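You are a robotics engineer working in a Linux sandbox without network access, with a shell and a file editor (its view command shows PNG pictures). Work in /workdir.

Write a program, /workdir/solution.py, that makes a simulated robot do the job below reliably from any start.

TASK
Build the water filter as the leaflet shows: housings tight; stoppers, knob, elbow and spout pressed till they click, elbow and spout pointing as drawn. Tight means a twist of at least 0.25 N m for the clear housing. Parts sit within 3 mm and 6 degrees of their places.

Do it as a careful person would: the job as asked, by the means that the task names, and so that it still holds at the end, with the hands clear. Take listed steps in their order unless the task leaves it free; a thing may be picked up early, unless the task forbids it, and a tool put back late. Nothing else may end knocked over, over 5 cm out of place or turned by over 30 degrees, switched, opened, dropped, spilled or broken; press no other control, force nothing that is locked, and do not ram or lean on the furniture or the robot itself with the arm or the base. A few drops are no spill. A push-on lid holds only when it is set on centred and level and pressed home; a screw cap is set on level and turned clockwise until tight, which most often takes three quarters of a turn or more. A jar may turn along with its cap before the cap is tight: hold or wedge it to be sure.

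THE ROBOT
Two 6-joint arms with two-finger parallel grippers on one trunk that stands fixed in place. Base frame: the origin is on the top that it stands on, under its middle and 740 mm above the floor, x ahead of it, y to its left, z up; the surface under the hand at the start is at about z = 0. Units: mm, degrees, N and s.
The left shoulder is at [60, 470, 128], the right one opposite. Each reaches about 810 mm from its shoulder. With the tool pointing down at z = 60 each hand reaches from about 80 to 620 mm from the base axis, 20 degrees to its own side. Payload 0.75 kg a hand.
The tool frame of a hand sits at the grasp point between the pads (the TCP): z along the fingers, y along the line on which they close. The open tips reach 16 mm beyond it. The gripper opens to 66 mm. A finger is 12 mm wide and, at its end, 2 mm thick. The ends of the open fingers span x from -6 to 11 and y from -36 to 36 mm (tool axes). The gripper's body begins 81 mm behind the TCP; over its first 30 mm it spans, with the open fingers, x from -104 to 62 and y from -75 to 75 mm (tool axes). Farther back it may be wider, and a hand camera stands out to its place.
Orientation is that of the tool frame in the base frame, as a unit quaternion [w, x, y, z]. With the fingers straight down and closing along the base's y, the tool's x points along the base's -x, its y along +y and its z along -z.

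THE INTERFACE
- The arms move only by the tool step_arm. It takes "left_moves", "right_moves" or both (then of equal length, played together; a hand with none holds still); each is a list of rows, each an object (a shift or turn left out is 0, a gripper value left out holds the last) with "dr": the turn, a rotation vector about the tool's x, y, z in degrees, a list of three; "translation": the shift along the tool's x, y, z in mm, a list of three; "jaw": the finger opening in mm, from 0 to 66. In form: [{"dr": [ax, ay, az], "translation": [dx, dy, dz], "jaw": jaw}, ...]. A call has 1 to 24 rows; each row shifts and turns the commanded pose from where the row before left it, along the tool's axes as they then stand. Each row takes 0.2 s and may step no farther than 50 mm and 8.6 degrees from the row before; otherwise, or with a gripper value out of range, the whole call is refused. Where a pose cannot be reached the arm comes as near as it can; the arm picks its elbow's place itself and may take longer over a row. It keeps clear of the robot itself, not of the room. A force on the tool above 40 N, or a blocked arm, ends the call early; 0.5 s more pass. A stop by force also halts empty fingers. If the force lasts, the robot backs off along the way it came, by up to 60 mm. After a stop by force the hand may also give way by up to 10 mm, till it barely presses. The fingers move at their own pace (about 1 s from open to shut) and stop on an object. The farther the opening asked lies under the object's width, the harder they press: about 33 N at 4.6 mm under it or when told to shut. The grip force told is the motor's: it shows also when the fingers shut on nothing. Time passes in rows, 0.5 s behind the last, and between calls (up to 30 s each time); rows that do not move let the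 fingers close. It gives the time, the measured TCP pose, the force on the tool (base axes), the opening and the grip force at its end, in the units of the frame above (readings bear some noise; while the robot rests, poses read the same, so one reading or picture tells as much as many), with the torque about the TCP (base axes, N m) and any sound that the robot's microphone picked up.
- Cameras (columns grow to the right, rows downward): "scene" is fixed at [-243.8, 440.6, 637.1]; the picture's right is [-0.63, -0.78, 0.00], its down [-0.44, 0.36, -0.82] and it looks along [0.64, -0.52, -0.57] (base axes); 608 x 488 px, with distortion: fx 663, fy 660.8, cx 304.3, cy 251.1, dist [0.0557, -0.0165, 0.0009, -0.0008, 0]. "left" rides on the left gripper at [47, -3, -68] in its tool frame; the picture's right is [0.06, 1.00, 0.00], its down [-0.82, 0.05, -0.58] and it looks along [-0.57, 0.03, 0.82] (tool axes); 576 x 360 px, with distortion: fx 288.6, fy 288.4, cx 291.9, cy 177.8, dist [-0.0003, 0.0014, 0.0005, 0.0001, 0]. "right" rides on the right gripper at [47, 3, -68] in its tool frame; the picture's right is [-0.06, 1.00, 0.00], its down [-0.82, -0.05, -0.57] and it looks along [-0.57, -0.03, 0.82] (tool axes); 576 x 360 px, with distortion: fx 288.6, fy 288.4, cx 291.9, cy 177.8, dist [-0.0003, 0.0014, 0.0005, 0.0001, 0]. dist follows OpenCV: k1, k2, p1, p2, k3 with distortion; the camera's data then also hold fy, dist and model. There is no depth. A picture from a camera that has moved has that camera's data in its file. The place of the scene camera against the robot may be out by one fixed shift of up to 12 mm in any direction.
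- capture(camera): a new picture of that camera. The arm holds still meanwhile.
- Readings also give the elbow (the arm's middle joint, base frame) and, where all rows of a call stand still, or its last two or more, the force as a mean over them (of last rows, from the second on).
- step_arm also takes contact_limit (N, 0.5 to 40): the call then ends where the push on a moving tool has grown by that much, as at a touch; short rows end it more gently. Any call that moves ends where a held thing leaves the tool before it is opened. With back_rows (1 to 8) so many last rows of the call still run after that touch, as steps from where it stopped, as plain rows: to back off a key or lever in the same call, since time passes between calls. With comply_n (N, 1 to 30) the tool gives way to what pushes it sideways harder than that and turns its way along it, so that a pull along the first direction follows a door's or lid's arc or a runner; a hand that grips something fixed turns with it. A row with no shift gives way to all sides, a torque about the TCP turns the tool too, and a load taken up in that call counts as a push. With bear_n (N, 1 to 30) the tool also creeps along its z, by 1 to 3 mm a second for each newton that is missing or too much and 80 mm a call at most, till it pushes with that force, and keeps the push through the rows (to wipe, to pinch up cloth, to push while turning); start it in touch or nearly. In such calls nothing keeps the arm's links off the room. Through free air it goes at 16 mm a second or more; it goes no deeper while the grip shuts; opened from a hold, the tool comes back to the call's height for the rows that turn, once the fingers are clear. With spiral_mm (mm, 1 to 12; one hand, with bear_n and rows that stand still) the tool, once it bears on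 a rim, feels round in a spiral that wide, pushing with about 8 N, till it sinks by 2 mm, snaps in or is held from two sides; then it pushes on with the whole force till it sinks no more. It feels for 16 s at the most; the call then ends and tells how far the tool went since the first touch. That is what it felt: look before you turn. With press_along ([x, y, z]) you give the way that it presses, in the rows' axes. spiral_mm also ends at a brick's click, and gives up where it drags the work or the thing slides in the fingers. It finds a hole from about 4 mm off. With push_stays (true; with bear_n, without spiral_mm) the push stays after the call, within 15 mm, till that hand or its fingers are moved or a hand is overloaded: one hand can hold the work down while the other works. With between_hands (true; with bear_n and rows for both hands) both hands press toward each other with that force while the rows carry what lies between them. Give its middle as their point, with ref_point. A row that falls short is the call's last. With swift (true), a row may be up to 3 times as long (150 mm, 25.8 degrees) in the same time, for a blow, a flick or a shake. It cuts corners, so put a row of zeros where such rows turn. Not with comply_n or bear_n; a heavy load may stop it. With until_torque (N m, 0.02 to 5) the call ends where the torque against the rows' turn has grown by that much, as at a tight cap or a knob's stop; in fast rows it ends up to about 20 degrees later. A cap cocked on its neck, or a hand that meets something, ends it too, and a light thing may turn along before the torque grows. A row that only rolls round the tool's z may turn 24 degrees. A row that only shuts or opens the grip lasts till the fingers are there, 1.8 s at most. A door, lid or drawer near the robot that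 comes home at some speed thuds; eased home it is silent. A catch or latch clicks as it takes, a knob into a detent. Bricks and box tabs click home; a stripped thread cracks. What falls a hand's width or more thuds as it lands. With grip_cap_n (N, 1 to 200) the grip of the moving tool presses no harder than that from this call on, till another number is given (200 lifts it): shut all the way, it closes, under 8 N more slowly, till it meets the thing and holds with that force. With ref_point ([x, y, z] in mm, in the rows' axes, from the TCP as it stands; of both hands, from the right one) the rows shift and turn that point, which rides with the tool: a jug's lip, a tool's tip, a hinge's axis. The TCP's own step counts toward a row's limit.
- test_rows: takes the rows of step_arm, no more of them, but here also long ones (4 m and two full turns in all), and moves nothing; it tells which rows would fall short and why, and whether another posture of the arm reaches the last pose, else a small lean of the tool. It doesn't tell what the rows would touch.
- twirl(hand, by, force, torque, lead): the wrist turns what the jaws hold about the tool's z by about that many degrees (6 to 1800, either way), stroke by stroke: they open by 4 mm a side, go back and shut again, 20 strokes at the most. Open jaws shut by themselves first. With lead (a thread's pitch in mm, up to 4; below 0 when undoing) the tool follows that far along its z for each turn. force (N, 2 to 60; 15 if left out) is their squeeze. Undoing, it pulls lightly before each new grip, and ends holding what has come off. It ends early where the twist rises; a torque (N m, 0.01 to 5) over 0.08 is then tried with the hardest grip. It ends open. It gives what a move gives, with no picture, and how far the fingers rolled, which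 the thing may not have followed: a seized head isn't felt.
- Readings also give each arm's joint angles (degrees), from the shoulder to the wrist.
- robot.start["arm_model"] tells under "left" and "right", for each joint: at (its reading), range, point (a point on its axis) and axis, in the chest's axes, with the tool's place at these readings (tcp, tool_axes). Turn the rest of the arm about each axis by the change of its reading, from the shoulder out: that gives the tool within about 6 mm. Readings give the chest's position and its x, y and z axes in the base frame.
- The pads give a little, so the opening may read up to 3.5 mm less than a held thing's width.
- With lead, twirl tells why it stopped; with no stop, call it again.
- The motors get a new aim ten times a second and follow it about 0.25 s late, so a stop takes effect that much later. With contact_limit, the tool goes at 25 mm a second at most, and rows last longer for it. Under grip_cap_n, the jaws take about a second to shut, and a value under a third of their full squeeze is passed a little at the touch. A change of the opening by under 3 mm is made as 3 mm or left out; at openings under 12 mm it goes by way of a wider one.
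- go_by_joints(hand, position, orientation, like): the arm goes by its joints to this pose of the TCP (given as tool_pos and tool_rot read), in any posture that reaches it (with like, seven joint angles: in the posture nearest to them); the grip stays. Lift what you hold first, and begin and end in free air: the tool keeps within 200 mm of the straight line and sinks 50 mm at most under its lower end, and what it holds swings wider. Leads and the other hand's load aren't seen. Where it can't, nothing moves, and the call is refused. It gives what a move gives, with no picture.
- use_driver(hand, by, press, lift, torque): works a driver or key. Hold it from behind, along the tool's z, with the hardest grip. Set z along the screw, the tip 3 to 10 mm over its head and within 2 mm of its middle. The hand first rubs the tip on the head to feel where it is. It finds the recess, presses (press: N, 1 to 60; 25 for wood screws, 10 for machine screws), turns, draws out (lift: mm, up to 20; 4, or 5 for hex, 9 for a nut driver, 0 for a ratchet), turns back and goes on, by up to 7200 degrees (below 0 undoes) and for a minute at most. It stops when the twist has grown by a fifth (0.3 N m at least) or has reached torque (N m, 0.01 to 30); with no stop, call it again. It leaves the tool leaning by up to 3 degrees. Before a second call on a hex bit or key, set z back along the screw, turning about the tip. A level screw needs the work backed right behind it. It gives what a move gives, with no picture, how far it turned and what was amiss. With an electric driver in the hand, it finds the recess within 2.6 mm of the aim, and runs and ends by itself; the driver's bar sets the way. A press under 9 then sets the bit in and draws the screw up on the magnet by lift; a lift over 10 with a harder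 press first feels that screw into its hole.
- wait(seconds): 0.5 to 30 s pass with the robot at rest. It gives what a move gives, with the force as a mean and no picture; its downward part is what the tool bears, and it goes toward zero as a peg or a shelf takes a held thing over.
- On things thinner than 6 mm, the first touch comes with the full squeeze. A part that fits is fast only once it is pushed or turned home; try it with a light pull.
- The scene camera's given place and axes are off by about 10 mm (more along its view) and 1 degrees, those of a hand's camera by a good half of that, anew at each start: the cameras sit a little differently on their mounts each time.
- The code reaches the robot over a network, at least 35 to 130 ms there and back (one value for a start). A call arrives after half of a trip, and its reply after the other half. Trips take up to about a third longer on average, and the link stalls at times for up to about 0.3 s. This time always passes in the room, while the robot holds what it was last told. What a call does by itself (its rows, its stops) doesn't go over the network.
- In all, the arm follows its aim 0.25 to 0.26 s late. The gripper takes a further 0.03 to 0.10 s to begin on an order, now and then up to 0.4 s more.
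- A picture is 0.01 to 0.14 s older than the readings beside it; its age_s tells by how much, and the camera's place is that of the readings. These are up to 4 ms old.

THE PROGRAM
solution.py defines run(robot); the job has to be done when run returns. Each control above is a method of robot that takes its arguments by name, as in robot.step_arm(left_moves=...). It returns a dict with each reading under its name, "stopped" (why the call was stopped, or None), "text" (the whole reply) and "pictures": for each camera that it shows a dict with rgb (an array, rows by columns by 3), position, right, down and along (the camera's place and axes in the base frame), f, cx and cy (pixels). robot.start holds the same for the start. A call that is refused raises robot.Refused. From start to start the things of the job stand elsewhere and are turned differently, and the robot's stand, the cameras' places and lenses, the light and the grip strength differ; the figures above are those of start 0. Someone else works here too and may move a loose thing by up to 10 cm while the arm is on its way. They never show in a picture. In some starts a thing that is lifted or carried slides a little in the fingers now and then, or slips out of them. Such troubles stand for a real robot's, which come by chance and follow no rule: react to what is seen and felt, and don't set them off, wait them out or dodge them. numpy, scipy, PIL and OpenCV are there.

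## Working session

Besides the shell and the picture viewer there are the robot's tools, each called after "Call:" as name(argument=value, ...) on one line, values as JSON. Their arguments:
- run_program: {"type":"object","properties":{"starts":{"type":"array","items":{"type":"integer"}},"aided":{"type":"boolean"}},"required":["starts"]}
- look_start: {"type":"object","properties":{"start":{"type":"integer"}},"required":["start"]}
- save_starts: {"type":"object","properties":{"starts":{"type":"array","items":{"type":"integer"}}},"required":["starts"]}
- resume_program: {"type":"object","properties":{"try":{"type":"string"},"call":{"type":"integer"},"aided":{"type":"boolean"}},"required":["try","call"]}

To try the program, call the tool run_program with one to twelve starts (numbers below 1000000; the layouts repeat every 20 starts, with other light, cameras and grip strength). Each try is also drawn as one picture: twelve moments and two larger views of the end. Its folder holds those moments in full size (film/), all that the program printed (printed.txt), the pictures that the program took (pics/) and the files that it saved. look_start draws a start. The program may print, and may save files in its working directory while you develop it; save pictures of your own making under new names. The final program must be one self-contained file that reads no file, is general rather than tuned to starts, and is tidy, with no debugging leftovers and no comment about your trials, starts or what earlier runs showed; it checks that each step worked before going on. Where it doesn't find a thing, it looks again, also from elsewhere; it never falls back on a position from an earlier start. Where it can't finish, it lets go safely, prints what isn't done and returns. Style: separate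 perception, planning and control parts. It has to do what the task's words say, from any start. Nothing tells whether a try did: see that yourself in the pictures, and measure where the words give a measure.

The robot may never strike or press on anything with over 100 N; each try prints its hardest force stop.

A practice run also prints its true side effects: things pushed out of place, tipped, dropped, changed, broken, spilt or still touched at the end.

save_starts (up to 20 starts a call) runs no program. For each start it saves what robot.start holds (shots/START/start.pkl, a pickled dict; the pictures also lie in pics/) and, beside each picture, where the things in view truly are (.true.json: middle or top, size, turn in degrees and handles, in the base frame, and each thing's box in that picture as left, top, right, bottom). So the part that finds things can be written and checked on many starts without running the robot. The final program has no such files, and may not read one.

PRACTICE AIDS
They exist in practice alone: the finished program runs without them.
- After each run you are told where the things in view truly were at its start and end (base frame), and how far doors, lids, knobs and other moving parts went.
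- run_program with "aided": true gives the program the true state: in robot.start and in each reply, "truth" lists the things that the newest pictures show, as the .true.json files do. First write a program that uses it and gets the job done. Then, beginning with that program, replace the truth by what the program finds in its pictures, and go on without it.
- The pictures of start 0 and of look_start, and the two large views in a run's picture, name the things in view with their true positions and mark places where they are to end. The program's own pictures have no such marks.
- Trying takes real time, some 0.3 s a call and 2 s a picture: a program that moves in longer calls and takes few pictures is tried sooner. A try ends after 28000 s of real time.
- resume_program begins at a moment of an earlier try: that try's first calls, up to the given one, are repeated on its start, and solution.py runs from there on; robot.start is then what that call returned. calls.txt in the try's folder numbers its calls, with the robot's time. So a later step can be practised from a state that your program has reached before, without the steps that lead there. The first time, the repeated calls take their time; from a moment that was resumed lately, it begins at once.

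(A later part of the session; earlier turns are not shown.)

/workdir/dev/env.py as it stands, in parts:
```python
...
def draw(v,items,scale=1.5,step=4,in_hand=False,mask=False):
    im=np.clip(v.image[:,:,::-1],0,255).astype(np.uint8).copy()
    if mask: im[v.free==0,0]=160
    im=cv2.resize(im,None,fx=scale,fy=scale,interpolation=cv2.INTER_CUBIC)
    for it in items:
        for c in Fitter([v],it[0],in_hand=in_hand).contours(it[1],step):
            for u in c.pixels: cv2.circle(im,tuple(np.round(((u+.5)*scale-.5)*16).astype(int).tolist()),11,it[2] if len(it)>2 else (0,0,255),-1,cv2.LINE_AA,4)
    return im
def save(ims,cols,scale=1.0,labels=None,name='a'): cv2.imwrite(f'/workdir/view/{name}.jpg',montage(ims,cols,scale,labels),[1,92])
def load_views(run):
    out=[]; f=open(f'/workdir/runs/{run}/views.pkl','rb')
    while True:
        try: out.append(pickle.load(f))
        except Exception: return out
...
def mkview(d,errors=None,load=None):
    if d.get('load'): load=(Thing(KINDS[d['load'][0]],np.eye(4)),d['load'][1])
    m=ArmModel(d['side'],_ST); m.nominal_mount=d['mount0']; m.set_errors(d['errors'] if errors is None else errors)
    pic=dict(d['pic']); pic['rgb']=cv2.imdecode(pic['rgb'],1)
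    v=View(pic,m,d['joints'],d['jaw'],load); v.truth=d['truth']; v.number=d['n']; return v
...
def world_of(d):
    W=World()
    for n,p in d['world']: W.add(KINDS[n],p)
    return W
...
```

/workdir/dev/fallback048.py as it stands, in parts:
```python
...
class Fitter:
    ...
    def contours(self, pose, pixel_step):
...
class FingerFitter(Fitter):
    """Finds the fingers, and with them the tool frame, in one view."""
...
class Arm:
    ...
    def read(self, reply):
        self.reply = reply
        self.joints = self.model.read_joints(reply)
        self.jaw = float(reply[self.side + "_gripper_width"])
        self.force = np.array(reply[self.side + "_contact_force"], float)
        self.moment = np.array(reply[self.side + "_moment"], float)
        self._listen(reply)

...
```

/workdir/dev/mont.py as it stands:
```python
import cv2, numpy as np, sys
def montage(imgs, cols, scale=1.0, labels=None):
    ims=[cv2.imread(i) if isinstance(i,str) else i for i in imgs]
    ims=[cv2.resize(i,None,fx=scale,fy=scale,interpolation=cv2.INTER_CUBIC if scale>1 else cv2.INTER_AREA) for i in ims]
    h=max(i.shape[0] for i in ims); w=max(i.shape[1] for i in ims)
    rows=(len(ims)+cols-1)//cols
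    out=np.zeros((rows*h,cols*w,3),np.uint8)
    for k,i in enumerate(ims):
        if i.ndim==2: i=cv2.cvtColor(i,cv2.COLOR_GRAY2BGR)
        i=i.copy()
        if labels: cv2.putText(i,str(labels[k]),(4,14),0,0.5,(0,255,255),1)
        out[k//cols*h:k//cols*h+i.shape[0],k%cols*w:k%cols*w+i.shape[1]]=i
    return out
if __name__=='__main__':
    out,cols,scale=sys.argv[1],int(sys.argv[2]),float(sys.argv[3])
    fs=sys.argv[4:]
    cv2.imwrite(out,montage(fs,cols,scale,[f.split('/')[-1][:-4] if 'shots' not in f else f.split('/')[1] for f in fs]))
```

```bash
cd /workdir && cat src/e_vision.py src/g_finder.py
```

```text
# =============================================================================
# Perception, part one: pictures, and fitting a known shape to their edges.
# =============================================================================

# Lines of one finger in the tool frame; y counts outward from the pad.
FINGER_EDGES = [((8.47, 2.18, 15.0), (13.6, 13.2, -10.2)), ((6.5, -0.05, 15.8), (-0.8, -0.1, 15.6)),
                ((-2.1, 0.05, 14.0), (-21.7, 5.57, -40.0))]
FINGER_HULLS = [[(8.3, 1.8, 15.8), (7.5, 0, 15.8), (-1.6, 0, 15.6), (-36, 9.6, -79), (-36, 60, -79), (22.5, 32.3, -54)],
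                [(27, 10, -45), (27, 30, -45), (27, 42, -54), (-20, 42, -70), (-20, 12, -70)]]


class View:
    """One picture of a hand camera, with the arm's readings and what the hand held."""

    def __init__(self, picture, model, joints, jaw, load=None):
        self.model, self.joints, self.jaw, self.load = model, joints, jaw, load
        self.focal = np.array([picture["f"], picture.get("fy", picture["f"])])
        self.middle = np.array([picture["cx"], picture["cy"]])
        self.distortion = np.array(picture.get("dist", np.zeros(5)), float)
        self.image = cv2.GaussianBlur(np.asarray(picture["rgb"], np.float32), (0, 0), 0.7)
        self.image *= balancing_gains(self.image[::4, ::4].reshape(-1, 3))
        self.slope_x = cv2.Scharr(self.image, -1, 1, 0) / 32
        self.slope_y = cv2.Scharr(self.image, -1, 0, 1) / 32
        self.refresh()

    def refresh(self):
        """Takes over the arm's present calibration."""
        self.tool = self.model.tool(self.joints)
        self.pose = self.tool @ self.model.mount
        self.inside = np.pad(np.ones(np.subtract(self.image.shape[:2], 6), np.float32), 3)
        self.past_fingers = self.inside * (cv2.dilate(self._finger_mask(), np.ones((9, 9))) == 0)
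        self.free = self.past_fingers * (cv2.dilate(self._load_mask(), np.ones((9, 9))) == 0)
        self._fields = {}

    def _finger_mask(self):
        mask = np.zeros(self.image.shape[:2], np.uint8)
        for hull in FINGER_HULLS:
            for side in (-1, 1):
                corners = self.project(apply(inverse(self.model.mount), finger_points(hull, self.jaw, side)))
                cv2.fillConvexPoly(mask, cv2.convexHull(corners.astype(np.int32)), 1)
        return mask

    def _load_mask(self):
        rows, columns = self.image.shape[:2]
        if self.load is None:
            return np.zeros((rows, columns), np.uint8)
        thing, in_tool = self.load
        camera = inverse(in_tool) @ self.model.mount
        grid = np.stack(np.meshgrid(np.arange(1.5, columns, 4), np.arange(1.5, rows, 4)), -1)
        far = apply(camera, 500 * self.rays(grid.reshape(-1, 2)))
        mask = hidden_by(thing.kind.solids, camera[:3, 3], far, 0.5).reshape(grid.shape[:2]).astype(np.uint8)
        return cv2.resize(mask, (columns, rows), interpolation=cv2.INTER_NEAREST)

    def project(self, points):
        """Pixels of points that are given in the camera's frame."""
        flat = points[..., :2] / np.maximum(points[..., 2:], 1.0)
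        x, y = flat[..., 0], flat[..., 1]
        square = np.minimum(x * x + y * y, 2.0)
        k1, k2, p1, p2 = self.distortion[:4]
        gain = 1 + k1 * square + k2 * square ** 2 + 2 * (p1 * y + p2 * x)
        return np.stack([x * gain + p2 * square, y * gain + p1 * square], -1) * self.focal + self.middle

    def pixels(self, points):
        return self.project(apply(inverse(self.pose), points))

    def rays(self, pixels):
        return unit(np.column_stack([(pixels - self.middle) / self.focal, np.ones(len(pixels))]))

    def colours(self):
        """For each name of a colour, where the picture shows it."""
        light = self.image.mean(2)
        red, green, blue = np.moveaxis(self.image, 2, 0) / (light + 10)
        plain = (np.abs(red - blue) < 0.3) & (green - np.maximum(red, blue) < 0.1)
        masks = {"green": green - np.maximum(red, blue) > 0.1, "blue": blue - red > 0.27, "orange": red - blue > 0.4,
                 "black": plain & (light < 95), "grey": light < 125, "white": plain & (light > 100), "any": light >= 0}
        masks = {name: mask.astype(np.float32) for name, mask in masks.items()}
        return {**masks, "blue": cv2.dilate(masks["blue"], np.ones((7, 7)))}

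    def edge_field(self, blur, whole):
        """Edge directions as doubled-angle vectors of capped strength, smeared by blur pixels."""
        if (blur, whole) not in self._fields:
            x, y = self.slope_x, self.slope_y
            field = np.dstack([(x * x - y * y).sum(2), 2 * (x * y).sum(2)])
            size = length(field) + 1e-6
            weight = np.clip((np.sqrt(size) - 2.5) / 9, 0, 1) * (self.inside if whole else self.free)
            field *= (weight / size)[..., None]
            self._fields[blur, whole] = cv2.GaussianBlur(field, (0, 0), blur) * max(1.0, blur / 1.6)
        return self._fields[blur, whole]

    def find_edges(self, pixels, normals, reach, whole):
        """For each pixel the offset along its normal to the likeliest edge, and that edge's weight."""
        offsets = np.arange(-reach - 1, reach + 1.01, 0.5)
        grid = pixels[:, None] + offsets[None, :, None] * normals[:, None]
        x, y = sample(self.slope_x, grid), sample(self.slope_y, grid)
        across = length(x * normals[:, None, :1] + y * normals[:, None, 1:])
        along = length(y * normals[:, None, :1] - x * normals[:, None, 1:])
        peaks = ((across >= np.roll(across, 1, 1)) & (across > np.roll(across, -1, 1)) & (across > 1.8 * along)
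                 & (sample(self.inside if whole else self.free, grid) > 0.99))
        merit = (peaks * np.sqrt(across) * np.exp(-0.5 * (offsets / reach) ** 2))[:, 1:-1]
        rows, best = np.arange(len(pixels)), merit.argmax(1) + 1
        before, peak, after = (across[rows, best + k] for k in (-1, 0, 1))
        weights = np.clip((peak - 3) / 14, 0, 1) * (merit.max(1) > 0)
        fine = 0.25 * (before - after) / np.minimum(before - 2 * peak + after, -1e-6)
        return np.where(weights > 0, offsets[best] + fine, 0.0), weights


def balancing_gains(colours):
    """Gains for red, green and blue that make the picture's brighter half grey and of a standard brightness."""
    light = colours.mean(1)
    cast = np.median((colours / (light[:, None] + 1e-6))[light >= np.median(light)], axis=0)
    return 180.0 / max(np.percentile(light, 92), 90.0) / np.clip(cast, 0.8, 1.25)


def finger_points(points, jaw, side):
    return (np.array(points, float) + (0, jaw / 2, 0)) * (1, side, 1)


def sample(image, pixels):
    """The image's values at an array of pixels; zero outside it."""
    grid = pixels.astype(np.float32)
    values = cv2.remap(image, grid if grid.ndim == 3 else grid[None], None, cv2.INTER_LINEAR, borderValue=0)
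    return values if grid.ndim == 3 else values[0]


class Contour:
    """The edges that a shape at some pose should show in one view, and how they move with the pose."""

    def __init__(self, view, points, tangents, in_camera):
        self.view = view
        self.pixels = view.project(apply(in_camera, points))
        ahead = unit(view.project(apply(in_camera, points + 0.05 * tangents)) - self.pixels)
        self.normals = np.column_stack([-ahead[:, 1], ahead[:, 0]])
        moves = [np.broadcast_to(axis, points.shape) for axis in np.eye(3)]
        moves += [np.radians(np.cross(axis, points)) for axis in np.eye(3)]
        moved = view.project(apply(in_camera, points + 0.01 * np.array(moves)))
        self.motion = np.moveaxis(moved - self.pixels, 0, -1) / 0.01
        self.slope = np.einsum("ni,nik->nk", self.normals, self.motion)

    def match(self, moves, blur, whole):
        """The summed agreement with the picture's edges after each of many small moves."""
        pixels = self.pixels + (moves @ self.motion.reshape(-1, 6).T).reshape(len(moves), -1, 2)
        x, y = self.normals.T
        values = sample(self.view.edge_field(blur, whole), pixels)
        return values.reshape(len(moves), -1) @ np.column_stack([x * x - y * y, 2 * x * y]).ravel()


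class Fit:
    """A fitted pose, the share of its edges that the pictures bear out, and the evidence for it."""

    def __init__(self, pose, score=0.0, count=0, information=None, pull=None):
        self.pose, self.score, self.count = pose, score, count
        self.information, self.pull = information, pull


class Fitter:
    """Finds the pose of one shape in some views. Blockers are things that may hide it."""

    def __init__(self, views, solids, blockers=(), in_hand=False):
        self.views, self.solids, self.blockers, self.in_hand = views, solids, blockers, in_hand

    def contours(self, pose, pixel_step):
        found = []
        for view in self.views:
            in_camera = inverse(view.pose) @ pose
            eye = inverse(in_camera)[:3, 3]
            distance = max(60.0, min(solid.distance(eye) for solid in self.solids))
            points, tangents = outline_of(self.solids, eye, distance * pixel_step / view.focal[0])
            seen = self._visible(view, apply(pose, points)) if len(points) else []
            if np.sum(seen) >= 6:
                found.append(Contour(view, points[seen], tangents[seen], in_camera))
        return found

    def _visible(self, view, points):
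        local = apply(inverse(view.pose), points)
        pixels = view.project(local)
        seen = sample(view.past_fingers if self.in_hand else view.free, pixels) > 0.99
        if self.in_hand:
            between = np.abs(apply(inverse(view.tool), points)[:, 1]) < view.jaw / 2 - 0.5
            seen |= between & (sample(view.inside, pixels) > 0.99)
        seen &= local[:, 2] > 15
        seen[seen] = ~behind(self.blockers, view.pose[:3, 3], points[seen])
        return seen

    def colour_share(self, colour, points):
        """The share of these points that show this colour, where they are in sight."""
        shown = [value for view in self.views
                 for value in sample(view.colours[colour], view.pixels(points))[self._visible(view, points)]]
        return (sum(shown) + 0.1) / (len(shown) + 0.1)

    def fit(self, guess, covariance, tries=3):
        """The best fit near a guess; the covariance is that of the guess, in its own frame."""
        starts = [(np.zeros(6), 3.0)] + self._starts(guess, covariance, tries)
        fits = [self.refine(guess @ from_vector(move), guess, covariance, reach) for move, reach in starts]

        def merit(fit):
            move = to_vector(inverse(guess) @ fit.pose)
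            return fit.score * fit.count / (fit.count + 10) - 0.004 * move @ np.linalg.solve(covariance, move)

        return max(fits, key=merit)

    def fit_nearest(self, guess, covariances):
        """The fit under the first covariance, unless a later and wider one bears out clearly more edges."""
        best = self.fit(guess, covariances[0], 1)
        for covariance in covariances[1:]:
            if best.score < 0.8:
                fit = self.fit(guess, covariance)
                if fit.score > best.score + 0.1 and fit.score * fit.count > best.score * best.count + 12:
                    best = fit
        return best

    def _starts(self, guess, covariance, tries):
        """Promising moves away from the guess, by a random search that narrows down."""
        contours = self.contours(guess, 7.0) if tries else []
        if not contours:
            return []
        motion = np.vstack([contour.motion.reshape(-1, 6) for contour in contours])
        metric = 2 * motion.T @ motion / len(motion)
        doubt = np.sqrt(np.trace(metric @ covariance))
        random, root = np.random.default_rng(0), np.linalg.cholesky(covariance)
        moves = random.normal(size=(int(np.clip(100 * doubt, 300, 5000)), 6)) @ root.T
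        moves[0] = 0
        blurs = [4.0, 4.0, 2.0, 2.0] if doubt > 12 else [2.0, 2.0, 1.2]
        for level, blur in enumerate(blurs):
            if level:
                nudges = random.normal(size=(len(moves), 120, 6)) @ root.T * 0.45 ** level
                nudges[:, 0] = 0
                moves = (moves[:, None] + nudges).reshape(-1, 6)
            merit = sum(contour.match(moves, blur, self.in_hand) for contour in contours)
            moves = distinct_best(moves, merit, metric, 1.5 * blur, 3 * tries)
        return [(move, min(3 + 0.2 * doubt, 10)) for move in moves[:tries]]

    def refine(self, pose, guess, covariance, reach=3.0):
        """Draws the contour onto the nearest edges, by robust least squares."""
        stiffness = np.linalg.inv(covariance)
        for reach in np.geomspace(reach, 1.8, 5 if reach > 4.5 else 3):
            contours = self.contours(pose, 3.0)
            if not contours:
                return Fit(guess)
            edges = [c.view.find_edges(c.pixels, c.normals, round(2 * reach) / 2, self.in_hand) for c in contours]
            offsets, strengths = (np.concatenate(column) for column in zip(*edges))
            slope = np.vstack([contour.slope for contour in contours])
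            home, move = to_vector(inverse(pose) @ guess), np.zeros(6)
            for _ in range(4):
                weights = strengths / (1 + ((offsets - slope @ move) / (0.3 * reach)) ** 2) ** 1.5
                information, pull = slope.T @ (weights[:, None] * slope), slope.T @ (weights * offsets)
                move = np.linalg.solve(information + stiffness, pull + stiffness @ home)
            pose = pose @ from_vector(move)
        borne_out = np.minimum(strengths * 5, 1) * np.exp(-0.5 * ((offsets - slope @ move) / 0.9) ** 2)
        return Fit(pose, float(borne_out.mean()), len(offsets), information, pull - information @ move)


def behind(things, eye, points):
    """Which of the points are hidden from the eye by one of these things."""
    hidden = np.zeros(len(points), bool)
    for thing in things:
        back = inverse(thing.pose)
        local_eye, local = apply(back, eye), apply(back, points)
        near = thing.kind.bounds.blocks(local_eye, local, 0.0)
        if near.any():
            hidden[near] |= hidden_by(thing.kind.solids, local_eye, local[near], 0.3)
    return hidden


def distinct_best(moves, merit, metric, gap, count):
    """The best few moves that lie at least gap pixels from one another."""
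    moves, chosen = moves[np.argsort(-merit)], []
    while len(moves) and len(chosen) < count:
        chosen.append(moves[0])
        apart = moves - moves[0]
        moves = moves[((apart @ metric) * apart).sum(1) > gap ** 2]
    return np.array(chosen)


def spread_about(frame, pose, spreads):
    """The covariance, in the pose's frame, of independent spreads along and about another frame's axes."""
    carry = carry_motion(inverse(pose) @ frame)
    return carry @ np.diag(np.square(spreads)) @ carry.T


class FingerFitter(Fitter):
    """Finds the fingers, and with them the tool frame, in one view."""

    def __init__(self, view):
        edges = [finger_points(edge, view.jaw, side) for edge in FINGER_EDGES for side in (-1, 1)]
        super().__init__([view], [Lines(edges)], in_hand=True)

    def _visible(self, view, points):
        return sample(view.inside, view.pixels(points)) > 0.99


# =============================================================================
# Perception, part three: finding things whose places are not known.
# =============================================================================

LIKELY, FOUND, SURE = 0.5, 0.66, 0.85


class Finder:
    """Searches some views for things of one kind. The thing that is sought, if known, hides nothing."""

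    def __init__(self, world, kind, views, sought=None):
        self.world, self.kind, self.views, self.sought = world, kind, views, sought
        self.fitter = Fitter(views, kind.solids, world.blockers(sought))

    def find(self, centre, radius, count=1, least=FOUND, hints=(), doubt=None):
        """The best fits near a point or a hinted pose. Doubt tells for a pose how far the cameras may be off."""
        fits = [self.settled(self._polished(track(self.fitter, self.kind, hint, 2.0))) for hint in hints]
        for view in self.views:
            for guess in self._guesses(view, centre, radius, count + 2):
                if not any(quality(self.kind, fit) > FOUND and apart(self.kind, guess, fit.pose) < 4 for fit in fits):
                    fit = self._try(guess, view, doubt(guess) if doubt else 0.0)
                    fits.append(self.settled(fit) if quality(self.kind, fit) > LIKELY and not doubt else fit)
        chosen = []
        for fit in sorted(fits, key=lambda fit: -self.merit(fit) - 0.06 * is_upright(fit.pose)):
            middles = np.array([Thing(self.kind, other.pose).middle for other in [fit] + chosen])
            if self.merit(fit) > least and (length(middles[1:] - middles[0]) > 17).all():
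                chosen.append(fit)
        return chosen[:count]

    def merit(self, fit):
        """The fit's score, less where it has few edges, the wrong colour or no room; none for a known thing."""
        known = [thing for thing in self.world.all(self.kind) if thing is not self.sought]
        if any(apart(self.kind, fit.pose, thing.pose) < 7 for thing in known):
            return 0.0
        colour = min(self.fitter.colour_share(name, apply(fit.pose, marks)) for name, marks in self.kind.marks.items())
        return quality(self.kind, fit) * min(1.0, 0.4 + colour) - 0.05 * max(0.0, self._overlap(fit.pose) - 3)

    def settled(self, fit):
        """The fit with the thing resting flat, if the pictures bear that out about as well."""
        level = self.world.at_rest(self.kind, fit.pose)
        flat = self.fitter.fit(level, spread_of(self.kind, level, 1.5, 0.1, 0.1, 4), 1)
        return flat if flat.score > fit.score - 0.05 and apart(self.kind, flat.pose, fit.pose) < 4 else fit

    def _overlap(self, pose):
        """How deep a part would lie in the table or in other things. In a seat, only its like are in the way."""
        if not self.kind.pinches:
            return 0.0
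        points = apply(pose, self.kind.skin)
        seated = any(apart(self.kind, pose, seat) < 14 for seat in self.world.seats(self.kind))
        others = self.world.all(self.kind) if seated else self.world.all(TRUNK, BASE, *TRAYS, *PARTS)
        return -np.min([points[:, 2]] + [distance_to(thing.kind.solids, apply(inverse(thing.pose), points))
                                         for thing in others if thing is not self.sought])

    def _try(self, guess, view, doubt):
        sight = guess[:3, :3].T @ unit(Thing(self.kind, guess).middle - view.pose[:3, 3])
        covariance = spread_of(self.kind, guess, 2.5, 1.0, self._yaw_step / 2, self._yaw_step / 2) + doubt
        covariance[:3, :3] += 36 * np.outer(sight, sight)
        return self._polished(self.fitter.fit(guess, covariance, 2))

    def _polished(self, fit):
        """The shiny spout has many false edges, and may be propped up. Its fit is tried again while that helps."""
        while self.kind is SPOUT and quality(SPOUT, fit) > 0.8 * LIKELY:
            again = self.fitter.fit(fit.pose, spread_of(SPOUT, fit.pose, 5, 6, 6, 6))
            if quality(SPOUT, again) < quality(SPOUT, fit) + 0.04:
                break
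            fit = again
        return fit

    @property
    def _yaw_step(self):
        return min(20.0, 1300 / length(self.kind.bounds.high - self.kind.bounds.low))

    def _guesses(self, view, centre, radius, count):
        """The resting poses whose outlines agree best with the edges of one view."""
        steps = np.arange(-radius, radius, 3.5 if self.kind.pinches else 6.0)
        spots = grid_of(steps, steps, [0])
        spots = spots[length(spots) < radius] + (*centre[:2], 0)
        if self.kind.pinches:
            spots[:, 2] = self.world.floor(spots)
        unclaimed, found = self._unclaimed(view), []
        masks = {colour: view.colours[colour] * unclaimed for colour in self.kind.marks}
        for rest in self.kind.rests + self.kind.perches:
            rest = shift(*Thing(self.kind, rest).middle * (-1, -1, 0)) @ rest
            sweep = self.kind.symmetry or (1 if abs(rest[2, 2]) > 0.99 else 360)
            yaws = np.linspace(0, sweep, int(np.ceil(sweep / self._yaw_step)), endpoint=False)
            entries = [entry for yaw in yaws for entry in self._best_spots(view, masks, turn(z=yaw) @ rest, spots)]
            best = []
            for agreement, pose in sorted(entries, key=lambda entry: -entry[0])[:40]:
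                if len(best) < count and all(apart(self.kind, pose, other) > 9 for _, other in best):
                    best.append((agreement, pose))
            found += best
        least = 0.55 * max((agreement for agreement, _ in found), default=0.0)
        return [pose for agreement, pose in found if agreement > least]

    def _unclaimed(self, view):
        """Where a part could show in the view: near edges, and not on the parts that are known."""
        mask = view.free.astype(np.float32)
        if self.kind.pinches:
            width = 7 if self.kind is SPOUT else 45
            mask *= cv2.dilate(length(view.edge_field(2.0, False)), np.ones((width, width))) > 0.2
            for thing in self.fitter.blockers:
                corners = apply(inverse(view.pose) @ thing.pose, thing.kind.skin)
                if thing.kind not in (BASE, SPOUT) and corners[:, 2].min() > 20:
                    cv2.fillConvexPoly(mask, cv2.convexHull(view.project(corners).astype(np.int32)), 0)
        return mask

    def _best_spots(self, view, masks, attitude, spots):
        """For each patch of spots, the agreement and pose at the best one that shows the right colour."""
        for colour, marks in self.kind.marks.items():
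            if len(spots):
                shown = sample(masks[colour], view.pixels(spots[:, None] + apply(attitude, marks)))
                spots = spots[shown.mean(1) > 0.45]
        size = 70 if self.kind.pinches else 120
        patches = np.round(spots[:, 0] / size) + 100 * np.round(spots[:, 1] / size)
        found = []
        for patch in np.unique(patches):
            here = spots[patches == patch]
            in_camera = inverse(view.pose) @ shift(*here.mean(0)) @ attitude
            bearing = unit(apply(attitude, inverse(in_camera)[:3, 3]) @ attitude[:3, :3])
            contour = Contour(view, *sparse_outline(self.kind, tuple(np.round(5 * bearing))), in_camera)
            moves = np.pad((here - here.mean(0)) @ attitude[:3, :3], ((0, 0), (0, 3)))
            agreement = contour.match(moves, 2.0 if self.kind.pinches else 4.0, False) / len(contour.pixels)
            found.append((agreement.max(), shift(*here[agreement.argmax()]) @ attitude))
        return found


def quality(kind, fit):
    """About 1 for a right fit, and less the fewer edges bear it out."""
    return fit.score * fit.count / (fit.count + 12) / kind.clarity


def nearest_twin(kind, pose, other):
    """Of the poses that look the same as this one, the one that is turned least from the other."""
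    between = inverse(pose) @ other
    angle = heading((between[0, 0] + between[1, 1], between[1, 0] - between[0, 1]))
    return pose @ turn(z=round(angle / kind.symmetry) * kind.symmetry if kind.symmetry else angle)


def apart(kind, pose, other):
    """How far a thing's surface lies apart in two poses."""
    return length(apply(nearest_twin(kind, pose, other), kind.skin) - apply(other, kind.skin)).mean()


def track(fitter, kind, pose, reach=1.0):
    """The fit of a part that should be close to a pose."""
    spreads = [(1.0, 0.5, 0.5, 2.0), reach * np.array([2.5, 1.5, 3.0, 6.0])]
    return fitter.fit_nearest(pose, [spread_of(kind, pose, *spread) for spread in spreads])


def track_socket(fitter, pose, seat):
    """The fit of a level thing that should be close to a pose, above all near the seat."""
    spreads = [(0.7, 0.7, 0.4, 0.1, 0.1, 0.2), (2.5, 2.5, 0.5, 0.1, 0.1, 0.8), (7, 7, 0.5, 0.1, 0.1, 2.5)]
    return fitter.fit_nearest(pose, [spread_about(shift(*seat[:3, 3]), pose, spread) for spread in spreads])


def track_in_hand(view, roll):
    """The fit of the held part, which may have slid down or swung between the pads, or rolled by about this much."""
    thing, in_hand = view.load
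    pose, pads = view.tool @ in_hand, view.tool @ shift(PAD_MIDDLE, 0, 8)
    firm = spread_about(pads, pose, [0.7, 0.3, 0.7, 0.5, 0.7, 0.5]) + np.diag([0, 0, 0, 0, 0, roll ** 2])
    slid = firm + spread_of(thing.kind, pose, 0, 6, 0, 0)
    swung = [slid + spread_about(pads, pose, [2.5, 0.3, 2.5, swing / 5, swing, swing / 5]) for swing in (7, 25)]
    fitter = Fitter([view], thing.kind.solids, in_hand=True)
    fits = [fitter.fit_nearest(pose, [firm, slid, *swung])]
    if quality(thing.kind, fits[0]) < 0.75:
        for guess in [pads @ turn(y=swing) @ inverse(pads) @ pose for swing in (-60, -40, -20, 20, 40, 60)]:
            fit = fitter.fit(guess, spread_about(pads, guess, [4, 0.3, 4, 2, 8, 2]), 2)
            fits += [fit] * (quality(thing.kind, fit) > 0.95 and fit.count > 80)
    return max(fits, key=lambda fit: quality(thing.kind, fit))


def track_roll(fitter, kind, pose):
    """The fit of a part that should be at a pose, but may have rolled about its own axis."""
    guesses = [pose @ turn(z=roll) for roll in (0, -5, 5, -11, 11, -18, 18)]
    fits = [fitter.fit(guess, np.diag(np.square([0.8, 0.8, 2, 0.8, 0.8, 4])), 1) for guess in guesses]
    return max(fits, key=lambda fit: quality(kind, fit) + 0.03 * (fit is fits[0]))


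def is_upright(pose):
    return pose[2, 2] > 0.997


@functools.cache
def sparse_outline(kind, bearing):
    """A few points of the outline that a kind of thing shows from afar in this direction."""
    eye = Thing(kind, np.eye(4)).middle + 350 * unit(bearing)
    return outline_of(kind.solids, eye, 2 + length(kind.bounds.high - kind.bounds.low) / 30)


def spread_of(kind, pose, sideways, upward, tilt, yaw):
    """The covariance of a pose that may be off by so much about the thing's middle."""
    return spread_about(shift(*Thing(kind, pose).middle), pose, [sideways, sideways, upward, tilt, tilt, yaw])
```

```bash
cd /workdir && cat > /tmp/a.py <<'E'
exec(open('/workdir/dev/env.py').read())
V=load_views('049_start215')
for d in V[:24]:
    print(d['n'],d['call'],d['side'],d['tag'],np.round(d['errors'],1))
E=[[d for d in V if d['side']==s][-1]['errors'] for s in('left','right')]
print(E)
ims=[]
for d in V[:10]:
    v=mkview(d,E[0]); W=world_of(V[20])
    it=[(t.kind.solids,t.pose) for t in W.things if t.kind.rests]
    im=draw(v,it,1.3)
    for c in FingerFitter(v).contours(v.tool,3):
        for u in c.pixels: cv2.circle(im,tuple(np.round(u*1.3).astype(int).tolist()),1,(0,255,0),-1)
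    ims.append(im)
save(ims[:6],2,1.0)
save(ims[6:],2,1.0,name='b')
E
python3 /tmp/a.py; ls dev
```

```text
0 3 left look_at [0. 0. 0. 0. 0. 0. 0. 0. 0. 0. 0. 0. 0. 0. 0. 0. 0. 0.]
1 5 left look_at [-0.6  0.7 -1.6  0.7 -0.3  0.   0.1  1.   0.5 -0.3 -1.5 -0.4  5.   5.9  2.  -0.2  0.4  0.9]
2 7 left look_at [-1.1  0.9 -8.3  0.6  0.4 -0.1 -0.3  1.2 -1.3  1.   0.3 -0.3  5.1  5.8  2.1 -0.3  0.4  0.8]
3 10 left look_at [-1.1  1.2 -7.5  0.1  1.5 -0.  -0.2  0.2  0.3  1.  -2.3  6.3  5.4  5.6  2.  -0.5  0.1  0.7]
4 13 left look_at [-0.2  0.3 -9.2 -0.7  1.8 -0.1 -0.6  0.3  0.7  2.1 -1.6  5.6  5.9  5.2  2.1 -0.7 -0.2  0.6]
5 15 left look_at [ 0.   0.3 -9.9 -0.9  1.7 -0.1 -0.5  0.4  0.7  1.8 -1.4  5.7  5.8  5.2  2.1 -0.7 -0.2  0.6]
6 17 left look_at [  0.1   0.4 -12.1  -1.    1.6  -0.1  -0.5   0.3   0.6   1.7  -1.2   5.5   5.9   5.1   2.1  -0.8  -0.2   0.6]
7 19 left look_at [-0.7  0.8 -9.7 -0.2  1.  -0.1 -0.3  0.5 -0.   1.2 -1.1  4.9  6.2  5.1  2.2 -0.8 -0.4  0.5]
8 22 left look_at [-0.3  0.4 -8.6 -1.3  0.  -0.  -0.2  1.5  0.6  0.9 -1.   4.6  6.6  4.9  2.4 -0.8 -0.7  0.3]
9 24 left look_at [ 0.1 -0.1 -8.9 -0.9  0.4 -0.  -0.3  0.7  0.9  1.1 -1.   4.7  6.5  4.9  2.4 -0.8 -0.7  0.3]
10 27 right look_at [0. 0. 0. 0. 0. 0. 0. 0. 0. 0. 0. 0. 0. 0. 0. 0. 0. 0.]
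11 29 right look_at [ -0.1   1.1   0.5   0.    0.1  -0.1  -0.8   0.   -0.1   1.6  -0.    0.9   1.    2.2 -13.4   0.1  -0.3   0.4]
12 31 right look_at [  0.6   4.1  -2.4   0.8   1.    0.    0.1  -0.2  -0.2   0.2   0.8   1.4   0.9   2.4 -13.5   0.2  -0.2   0.5]
13 34 right look_at [  0.2   4.8  -3.4   0.9   1.   -0.   -0.1  -0.3  -0.2   0.1   0.6   0.9   1.    2.7 -13.5   0.4  -0.3   0.5]
14 37 right look_at [  0.2   5.6  -4.4   1.1   0.9  -0.   -0.3  -0.2  -0.3   0.1   0.8   0.8   1.    2.6 -13.5   0.4  -0.2   0.5]
15 39 right look_at [  0.3   6.1  -5.5   1.1   0.8  -0.1  -0.3  -0.3  -0.3   0.1   1.    0.8   1.    2.7 -13.5   0.4  -0.2   0.5]
16 41 right look_at [  0.3   6.   -5.1   0.9   0.8  -0.   -0.3  -0.3  -0.4   0.1   1.1   0.8   1.    2.7 -13.5   0.4  -0.2   0.5]
17 43 right look_at [  0.5   5.7  -4.    0.8   0.6  -0.   -0.3  -0.3  -0.3   0.3   1.    1.    0.9   2.7 -13.5   0.4  -0.2   0.6]
18 47 right look_at [  0.5   5.7  -3.7   0.6   0.6  -0.   -0.2  -0.4  -0.3   0.3   1.    1.1   0.8   2.7 -13.5   0.4  -0.1   0.6]
19 49 right look_at [  0.5   5.7  -3.2   0.6   0.6  -0.   -0.2  -0.4  -0.2   0.2   1.    1.1   0.8   2.7 -13.5   0.4  -0.1   0.6]
20 52 left look_at [ -0.9  -4.5 -11.3  -0.4  -0.6  -0.1  -0.3   0.7   0.1   1.1  -0.8   2.5   6.8   4.7   3.7  -0.5  -1.1  -0.2]
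21 54 left look_at [ -0.9  -4.5 -11.3  -0.4  -0.6  -0.1  -0.3   0.7   0.1   1.1  -0.8   2.5   6.8   4.7   3.7  -0.5  -1.1  -0.2]
22 56 left look_at [ -0.9  -4.5 -11.3  -0.4  -0.6  -0.1  -0.3   0.7   0.1   1.1  -0.8   2.5   6.8   4.7   3.7  -0.5  -1.1  -0.2]
23 59 left _grip [ -0.9  -2.7 -12.5  -0.4  -0.6  -0.1  -0.5   0.6   0.2   1.2  -1.    2.5   5.9   3.9   5.   -0.5  -0.9  -0.3]
[array([ -0.9 ,  -2.72, -12.51,  -0.45,  -0.58,  -0.09,  -0.55,   0.56,   0.18,   1.18,  -1.02,   2.5 ,   5.91,   3.88,   5.05,  -0.54,  -0.9 ,  -0.32]), array([  1.19,   4.82,  -1.15,   0.3 ,   0.42,  -0.02,  -0.1 ,  -0.42,  -0.16,   0.32,   1.08,   1.32,   0.74,   2.68, -13.52,   0.37,  -0.1 ,   0.6 ])]
__pycache__
build.py
dry.py
env.py
exp.py
exp010.py
exp014.py
exp017.py
exp_askew.py
exp_drop.py
exp_hous.py
exp_late.py
exp_spout.py
fallback034.py
fallback046.py
fallback048.py
fitbase.py
fitfinger.py
fitfinger2.py
fitkin.py
fitkin2.py
geo.py
geo11.pkl
header.txt
kin0.py
lay.py
lib0.py
mont.py
pics.py
plan0.py
plan1.py
plan2.py
rec.py
replan.py
replay.py
rp.sh
sfm.py
short.py
show.py
spout_snaps.pkl
stub.py
sub.py
t1.py
t2.py
t3.py
t4.py
t5.py
trk0.py
tw.py
x0.py
x1.py
x2.py
```

View /workdir/view/a.jpg

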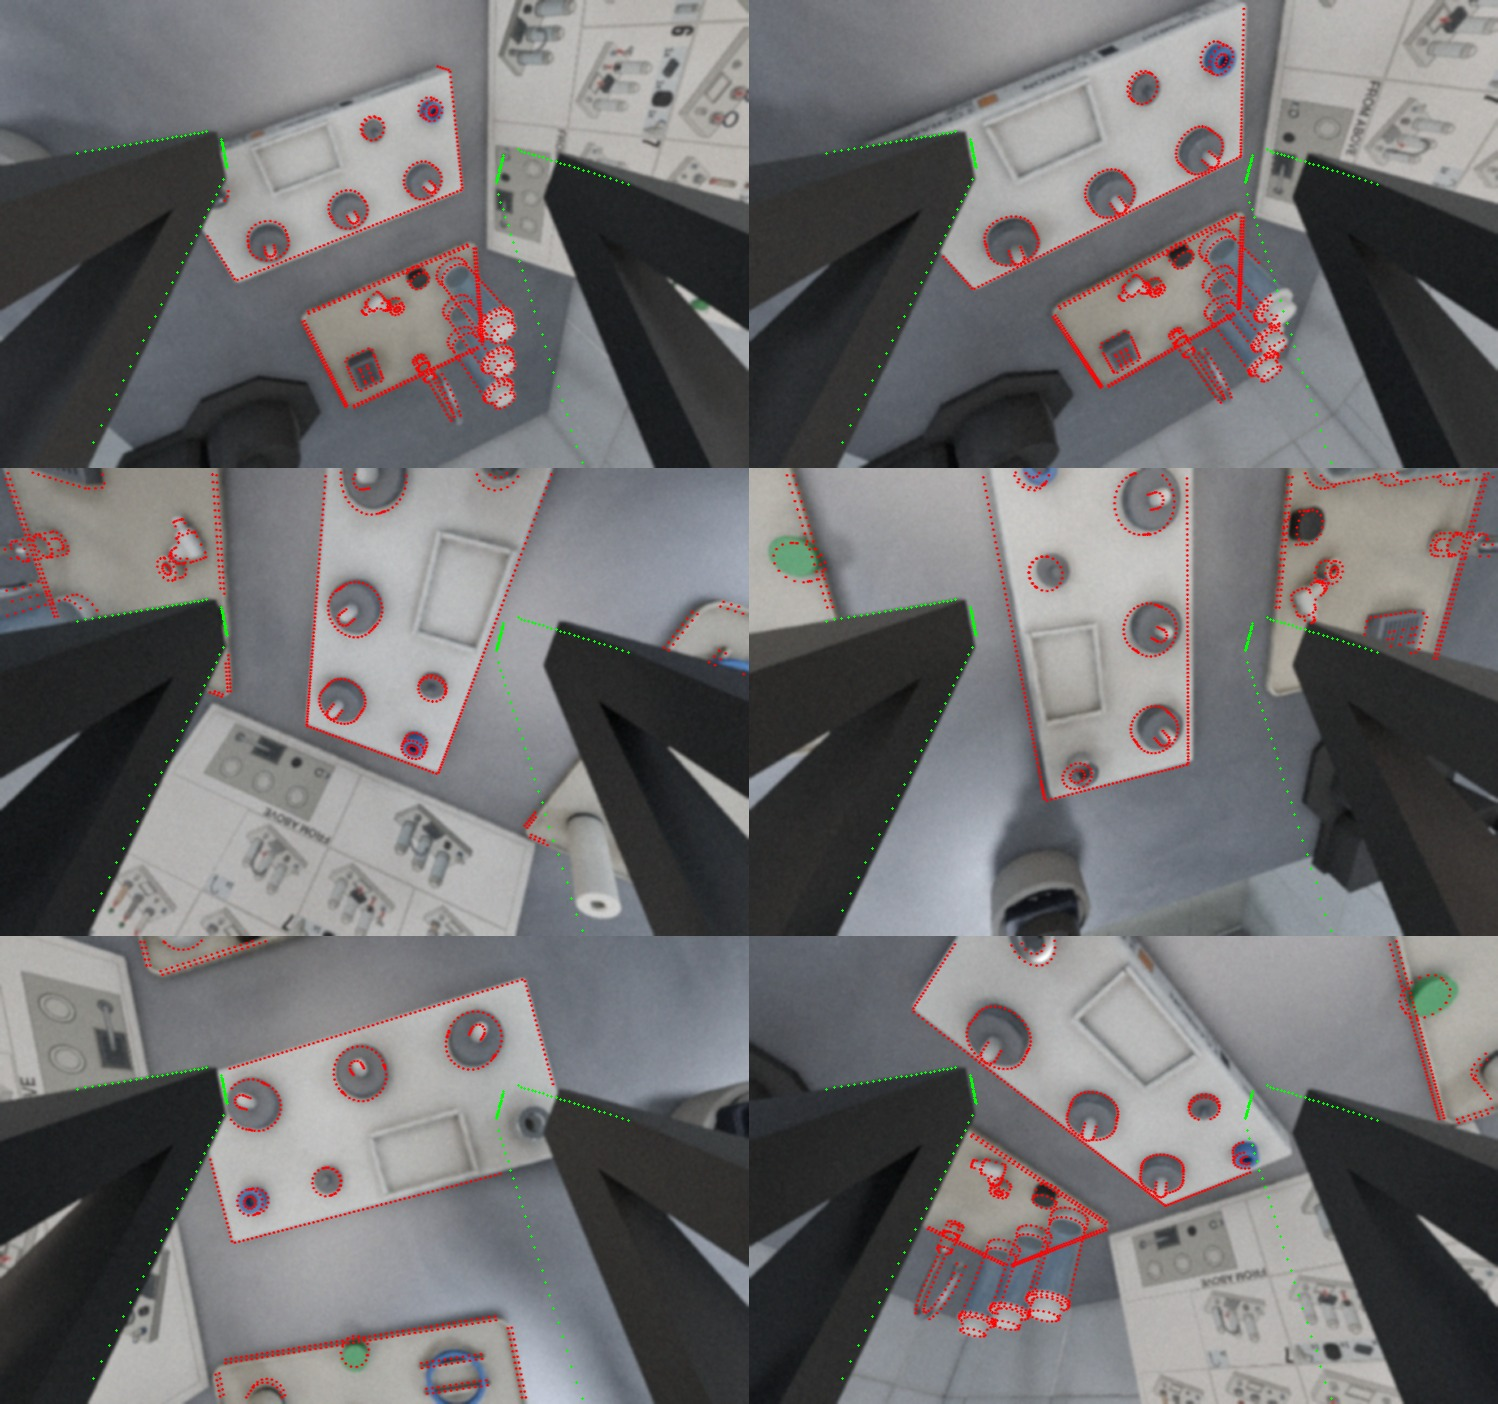

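```bash
cd /workdir && cat dev/replay.py dev/rp.sh
```

```text
exec(open('/workdir/dev/env.py').read()); exec(open('/workdir/dev/tw.py').read())
class FakeRig:
    def __init__(s,run):
        s.D=load_views(run); s.world=World(); s.models=[ArmModel(k,_ST) for k in ('left','right')]; s.n=0; s.views_of=lambda *a:[]
        for m in s.models: m.nominal_mount=[d for d in s.D if d['side']==m.side][0]['mount0']; m.set_errors(np.zeros(18))
    def look_at(s,side,target,wish):
        d=s.D[s.n]; s.n+=1; assert d['side']==side,s.n
        pic=dict(d['pic']); pic['rgb']=cv2.imdecode(pic['rgb'],1); v=View(pic,s.models[side=='right'],d['joints'],d['jaw']); v.number=d['n']; return v
_find=Finder.find; OUT=[]
def find(s,*a,**k):
    t=time.time(); r=_find(s,*a,**k); OUT.append(f"{s.kind.name[:7]} {[round(float(s.merit(f)),2) for f in r]} {time.time()-t:.0f}s"); return r
Finder.find=find
def replay(run):
    rig=FakeRig(run); S=Survey(rig); t=time.time(); OUT.clear()
    try: S.run()
    except (Failure,AssertionError,IndexError) as e: print('FAIL',repr(e))
    print(run,f'{time.time()-t:.0f}s',' | '.join(OUT))
    T=[t for d in rig.D for t in d['truth'] or []] or layout(int(run.split('start')[1])%20); A=[];B=[];N=[]
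    for th in rig.world.things:
        c=[t for t in T if t['name'] in NAMES and globals()[NAMES[t['name']]] is th.kind]
        if c: t=min(c,key=lambda t:length(t['centre']-th.middle)); A.append(th.middle); B.append(t['centre']); N.append((th,t))
    A=np.array(A);B=np.array(B); ok=np.array([th.kind not in (ELBOW,SPOUT) and t['tilt']<5 and length(t['centre']-th.middle)<30 for th,t in N])
    a=A[:,0]+1j*A[:,1]; b=B[:,0]+1j*B[:,1]; r=np.sum(((b-b[ok].mean())*np.conj(a-a[ok].mean()))[ok]); r/=abs(r); e=np.abs((a-a[ok].mean())*r+b[ok].mean()-b)
    print('   shift',(B-A)[ok].mean(0),'rms %.2f max %.2f'%(np.sqrt(np.mean(e[ok]**2)),e[ok].max()),'; '.join(f"{th.kind.name} e{x:.1f} dz{th.middle[2]-t['centre'][2]:.1f} tilt {angle_between(th.pose[:3,2],UP):.0f}/{t['tilt']}"+(f" yaw {wrap(heading(th.pose[:3,0])+180-t['yaw']):.0f}" if th.kind.symmetry==360 else '') for (th,t),x,o in zip(N,e,ok) if not o or x>2.5 or th.pose[2,2]<.9999))
    pickle.dump(([m.errors for m in rig.models],[(t.kind.name,t.pose) for t in rig.world.things]),open(f'/workdir/runs/{run}/replay.pkl','wb'))
    return S
if __name__=='__main__':
    for r in sys.argv[1:]: S=replay(r if '_' in r else '026_start'+r)
cd /workdir; (python3 dev/replay.py 100 102 103 105 > /tmp/o1 2>&1 &  python3 dev/replay.py 109 110 117 118 > /tmp/o2 2>&1; wait); cat /tmp/o1 /tmp/o2 | sed 's/ [0-4]s |/ |/g; s/base .*ring \[[^]]*\]//'
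Runs of one call are PARALLEL (3 starts same time as 1). Run 029/030: spout slips in tube grip at 20N -> low grip on collar works. Late steps OK on 0,1,3,8.
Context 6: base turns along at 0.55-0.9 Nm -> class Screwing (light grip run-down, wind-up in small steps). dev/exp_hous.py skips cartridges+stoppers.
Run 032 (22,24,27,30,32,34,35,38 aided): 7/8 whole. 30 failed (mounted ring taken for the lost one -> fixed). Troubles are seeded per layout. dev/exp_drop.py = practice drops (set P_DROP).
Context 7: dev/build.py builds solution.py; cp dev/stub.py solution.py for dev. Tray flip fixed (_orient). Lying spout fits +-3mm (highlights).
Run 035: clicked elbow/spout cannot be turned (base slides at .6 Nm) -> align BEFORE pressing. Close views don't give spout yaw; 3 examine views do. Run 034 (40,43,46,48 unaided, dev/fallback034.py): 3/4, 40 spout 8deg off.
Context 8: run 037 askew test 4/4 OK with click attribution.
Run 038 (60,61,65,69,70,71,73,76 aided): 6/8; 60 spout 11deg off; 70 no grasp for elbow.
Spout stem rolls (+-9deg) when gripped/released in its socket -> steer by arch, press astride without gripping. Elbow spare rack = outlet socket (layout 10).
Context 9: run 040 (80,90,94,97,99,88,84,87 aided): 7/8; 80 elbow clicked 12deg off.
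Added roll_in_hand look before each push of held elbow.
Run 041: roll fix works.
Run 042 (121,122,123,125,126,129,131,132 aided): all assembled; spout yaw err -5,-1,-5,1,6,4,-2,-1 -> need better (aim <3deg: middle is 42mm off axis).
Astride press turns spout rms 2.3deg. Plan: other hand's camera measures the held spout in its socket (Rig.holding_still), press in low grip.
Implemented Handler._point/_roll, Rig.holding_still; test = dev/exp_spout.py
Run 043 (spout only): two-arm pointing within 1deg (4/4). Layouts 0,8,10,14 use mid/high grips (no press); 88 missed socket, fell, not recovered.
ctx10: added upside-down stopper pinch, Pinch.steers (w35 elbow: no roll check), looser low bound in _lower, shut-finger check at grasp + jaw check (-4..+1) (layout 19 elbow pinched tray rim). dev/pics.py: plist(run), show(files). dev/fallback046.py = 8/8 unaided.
```

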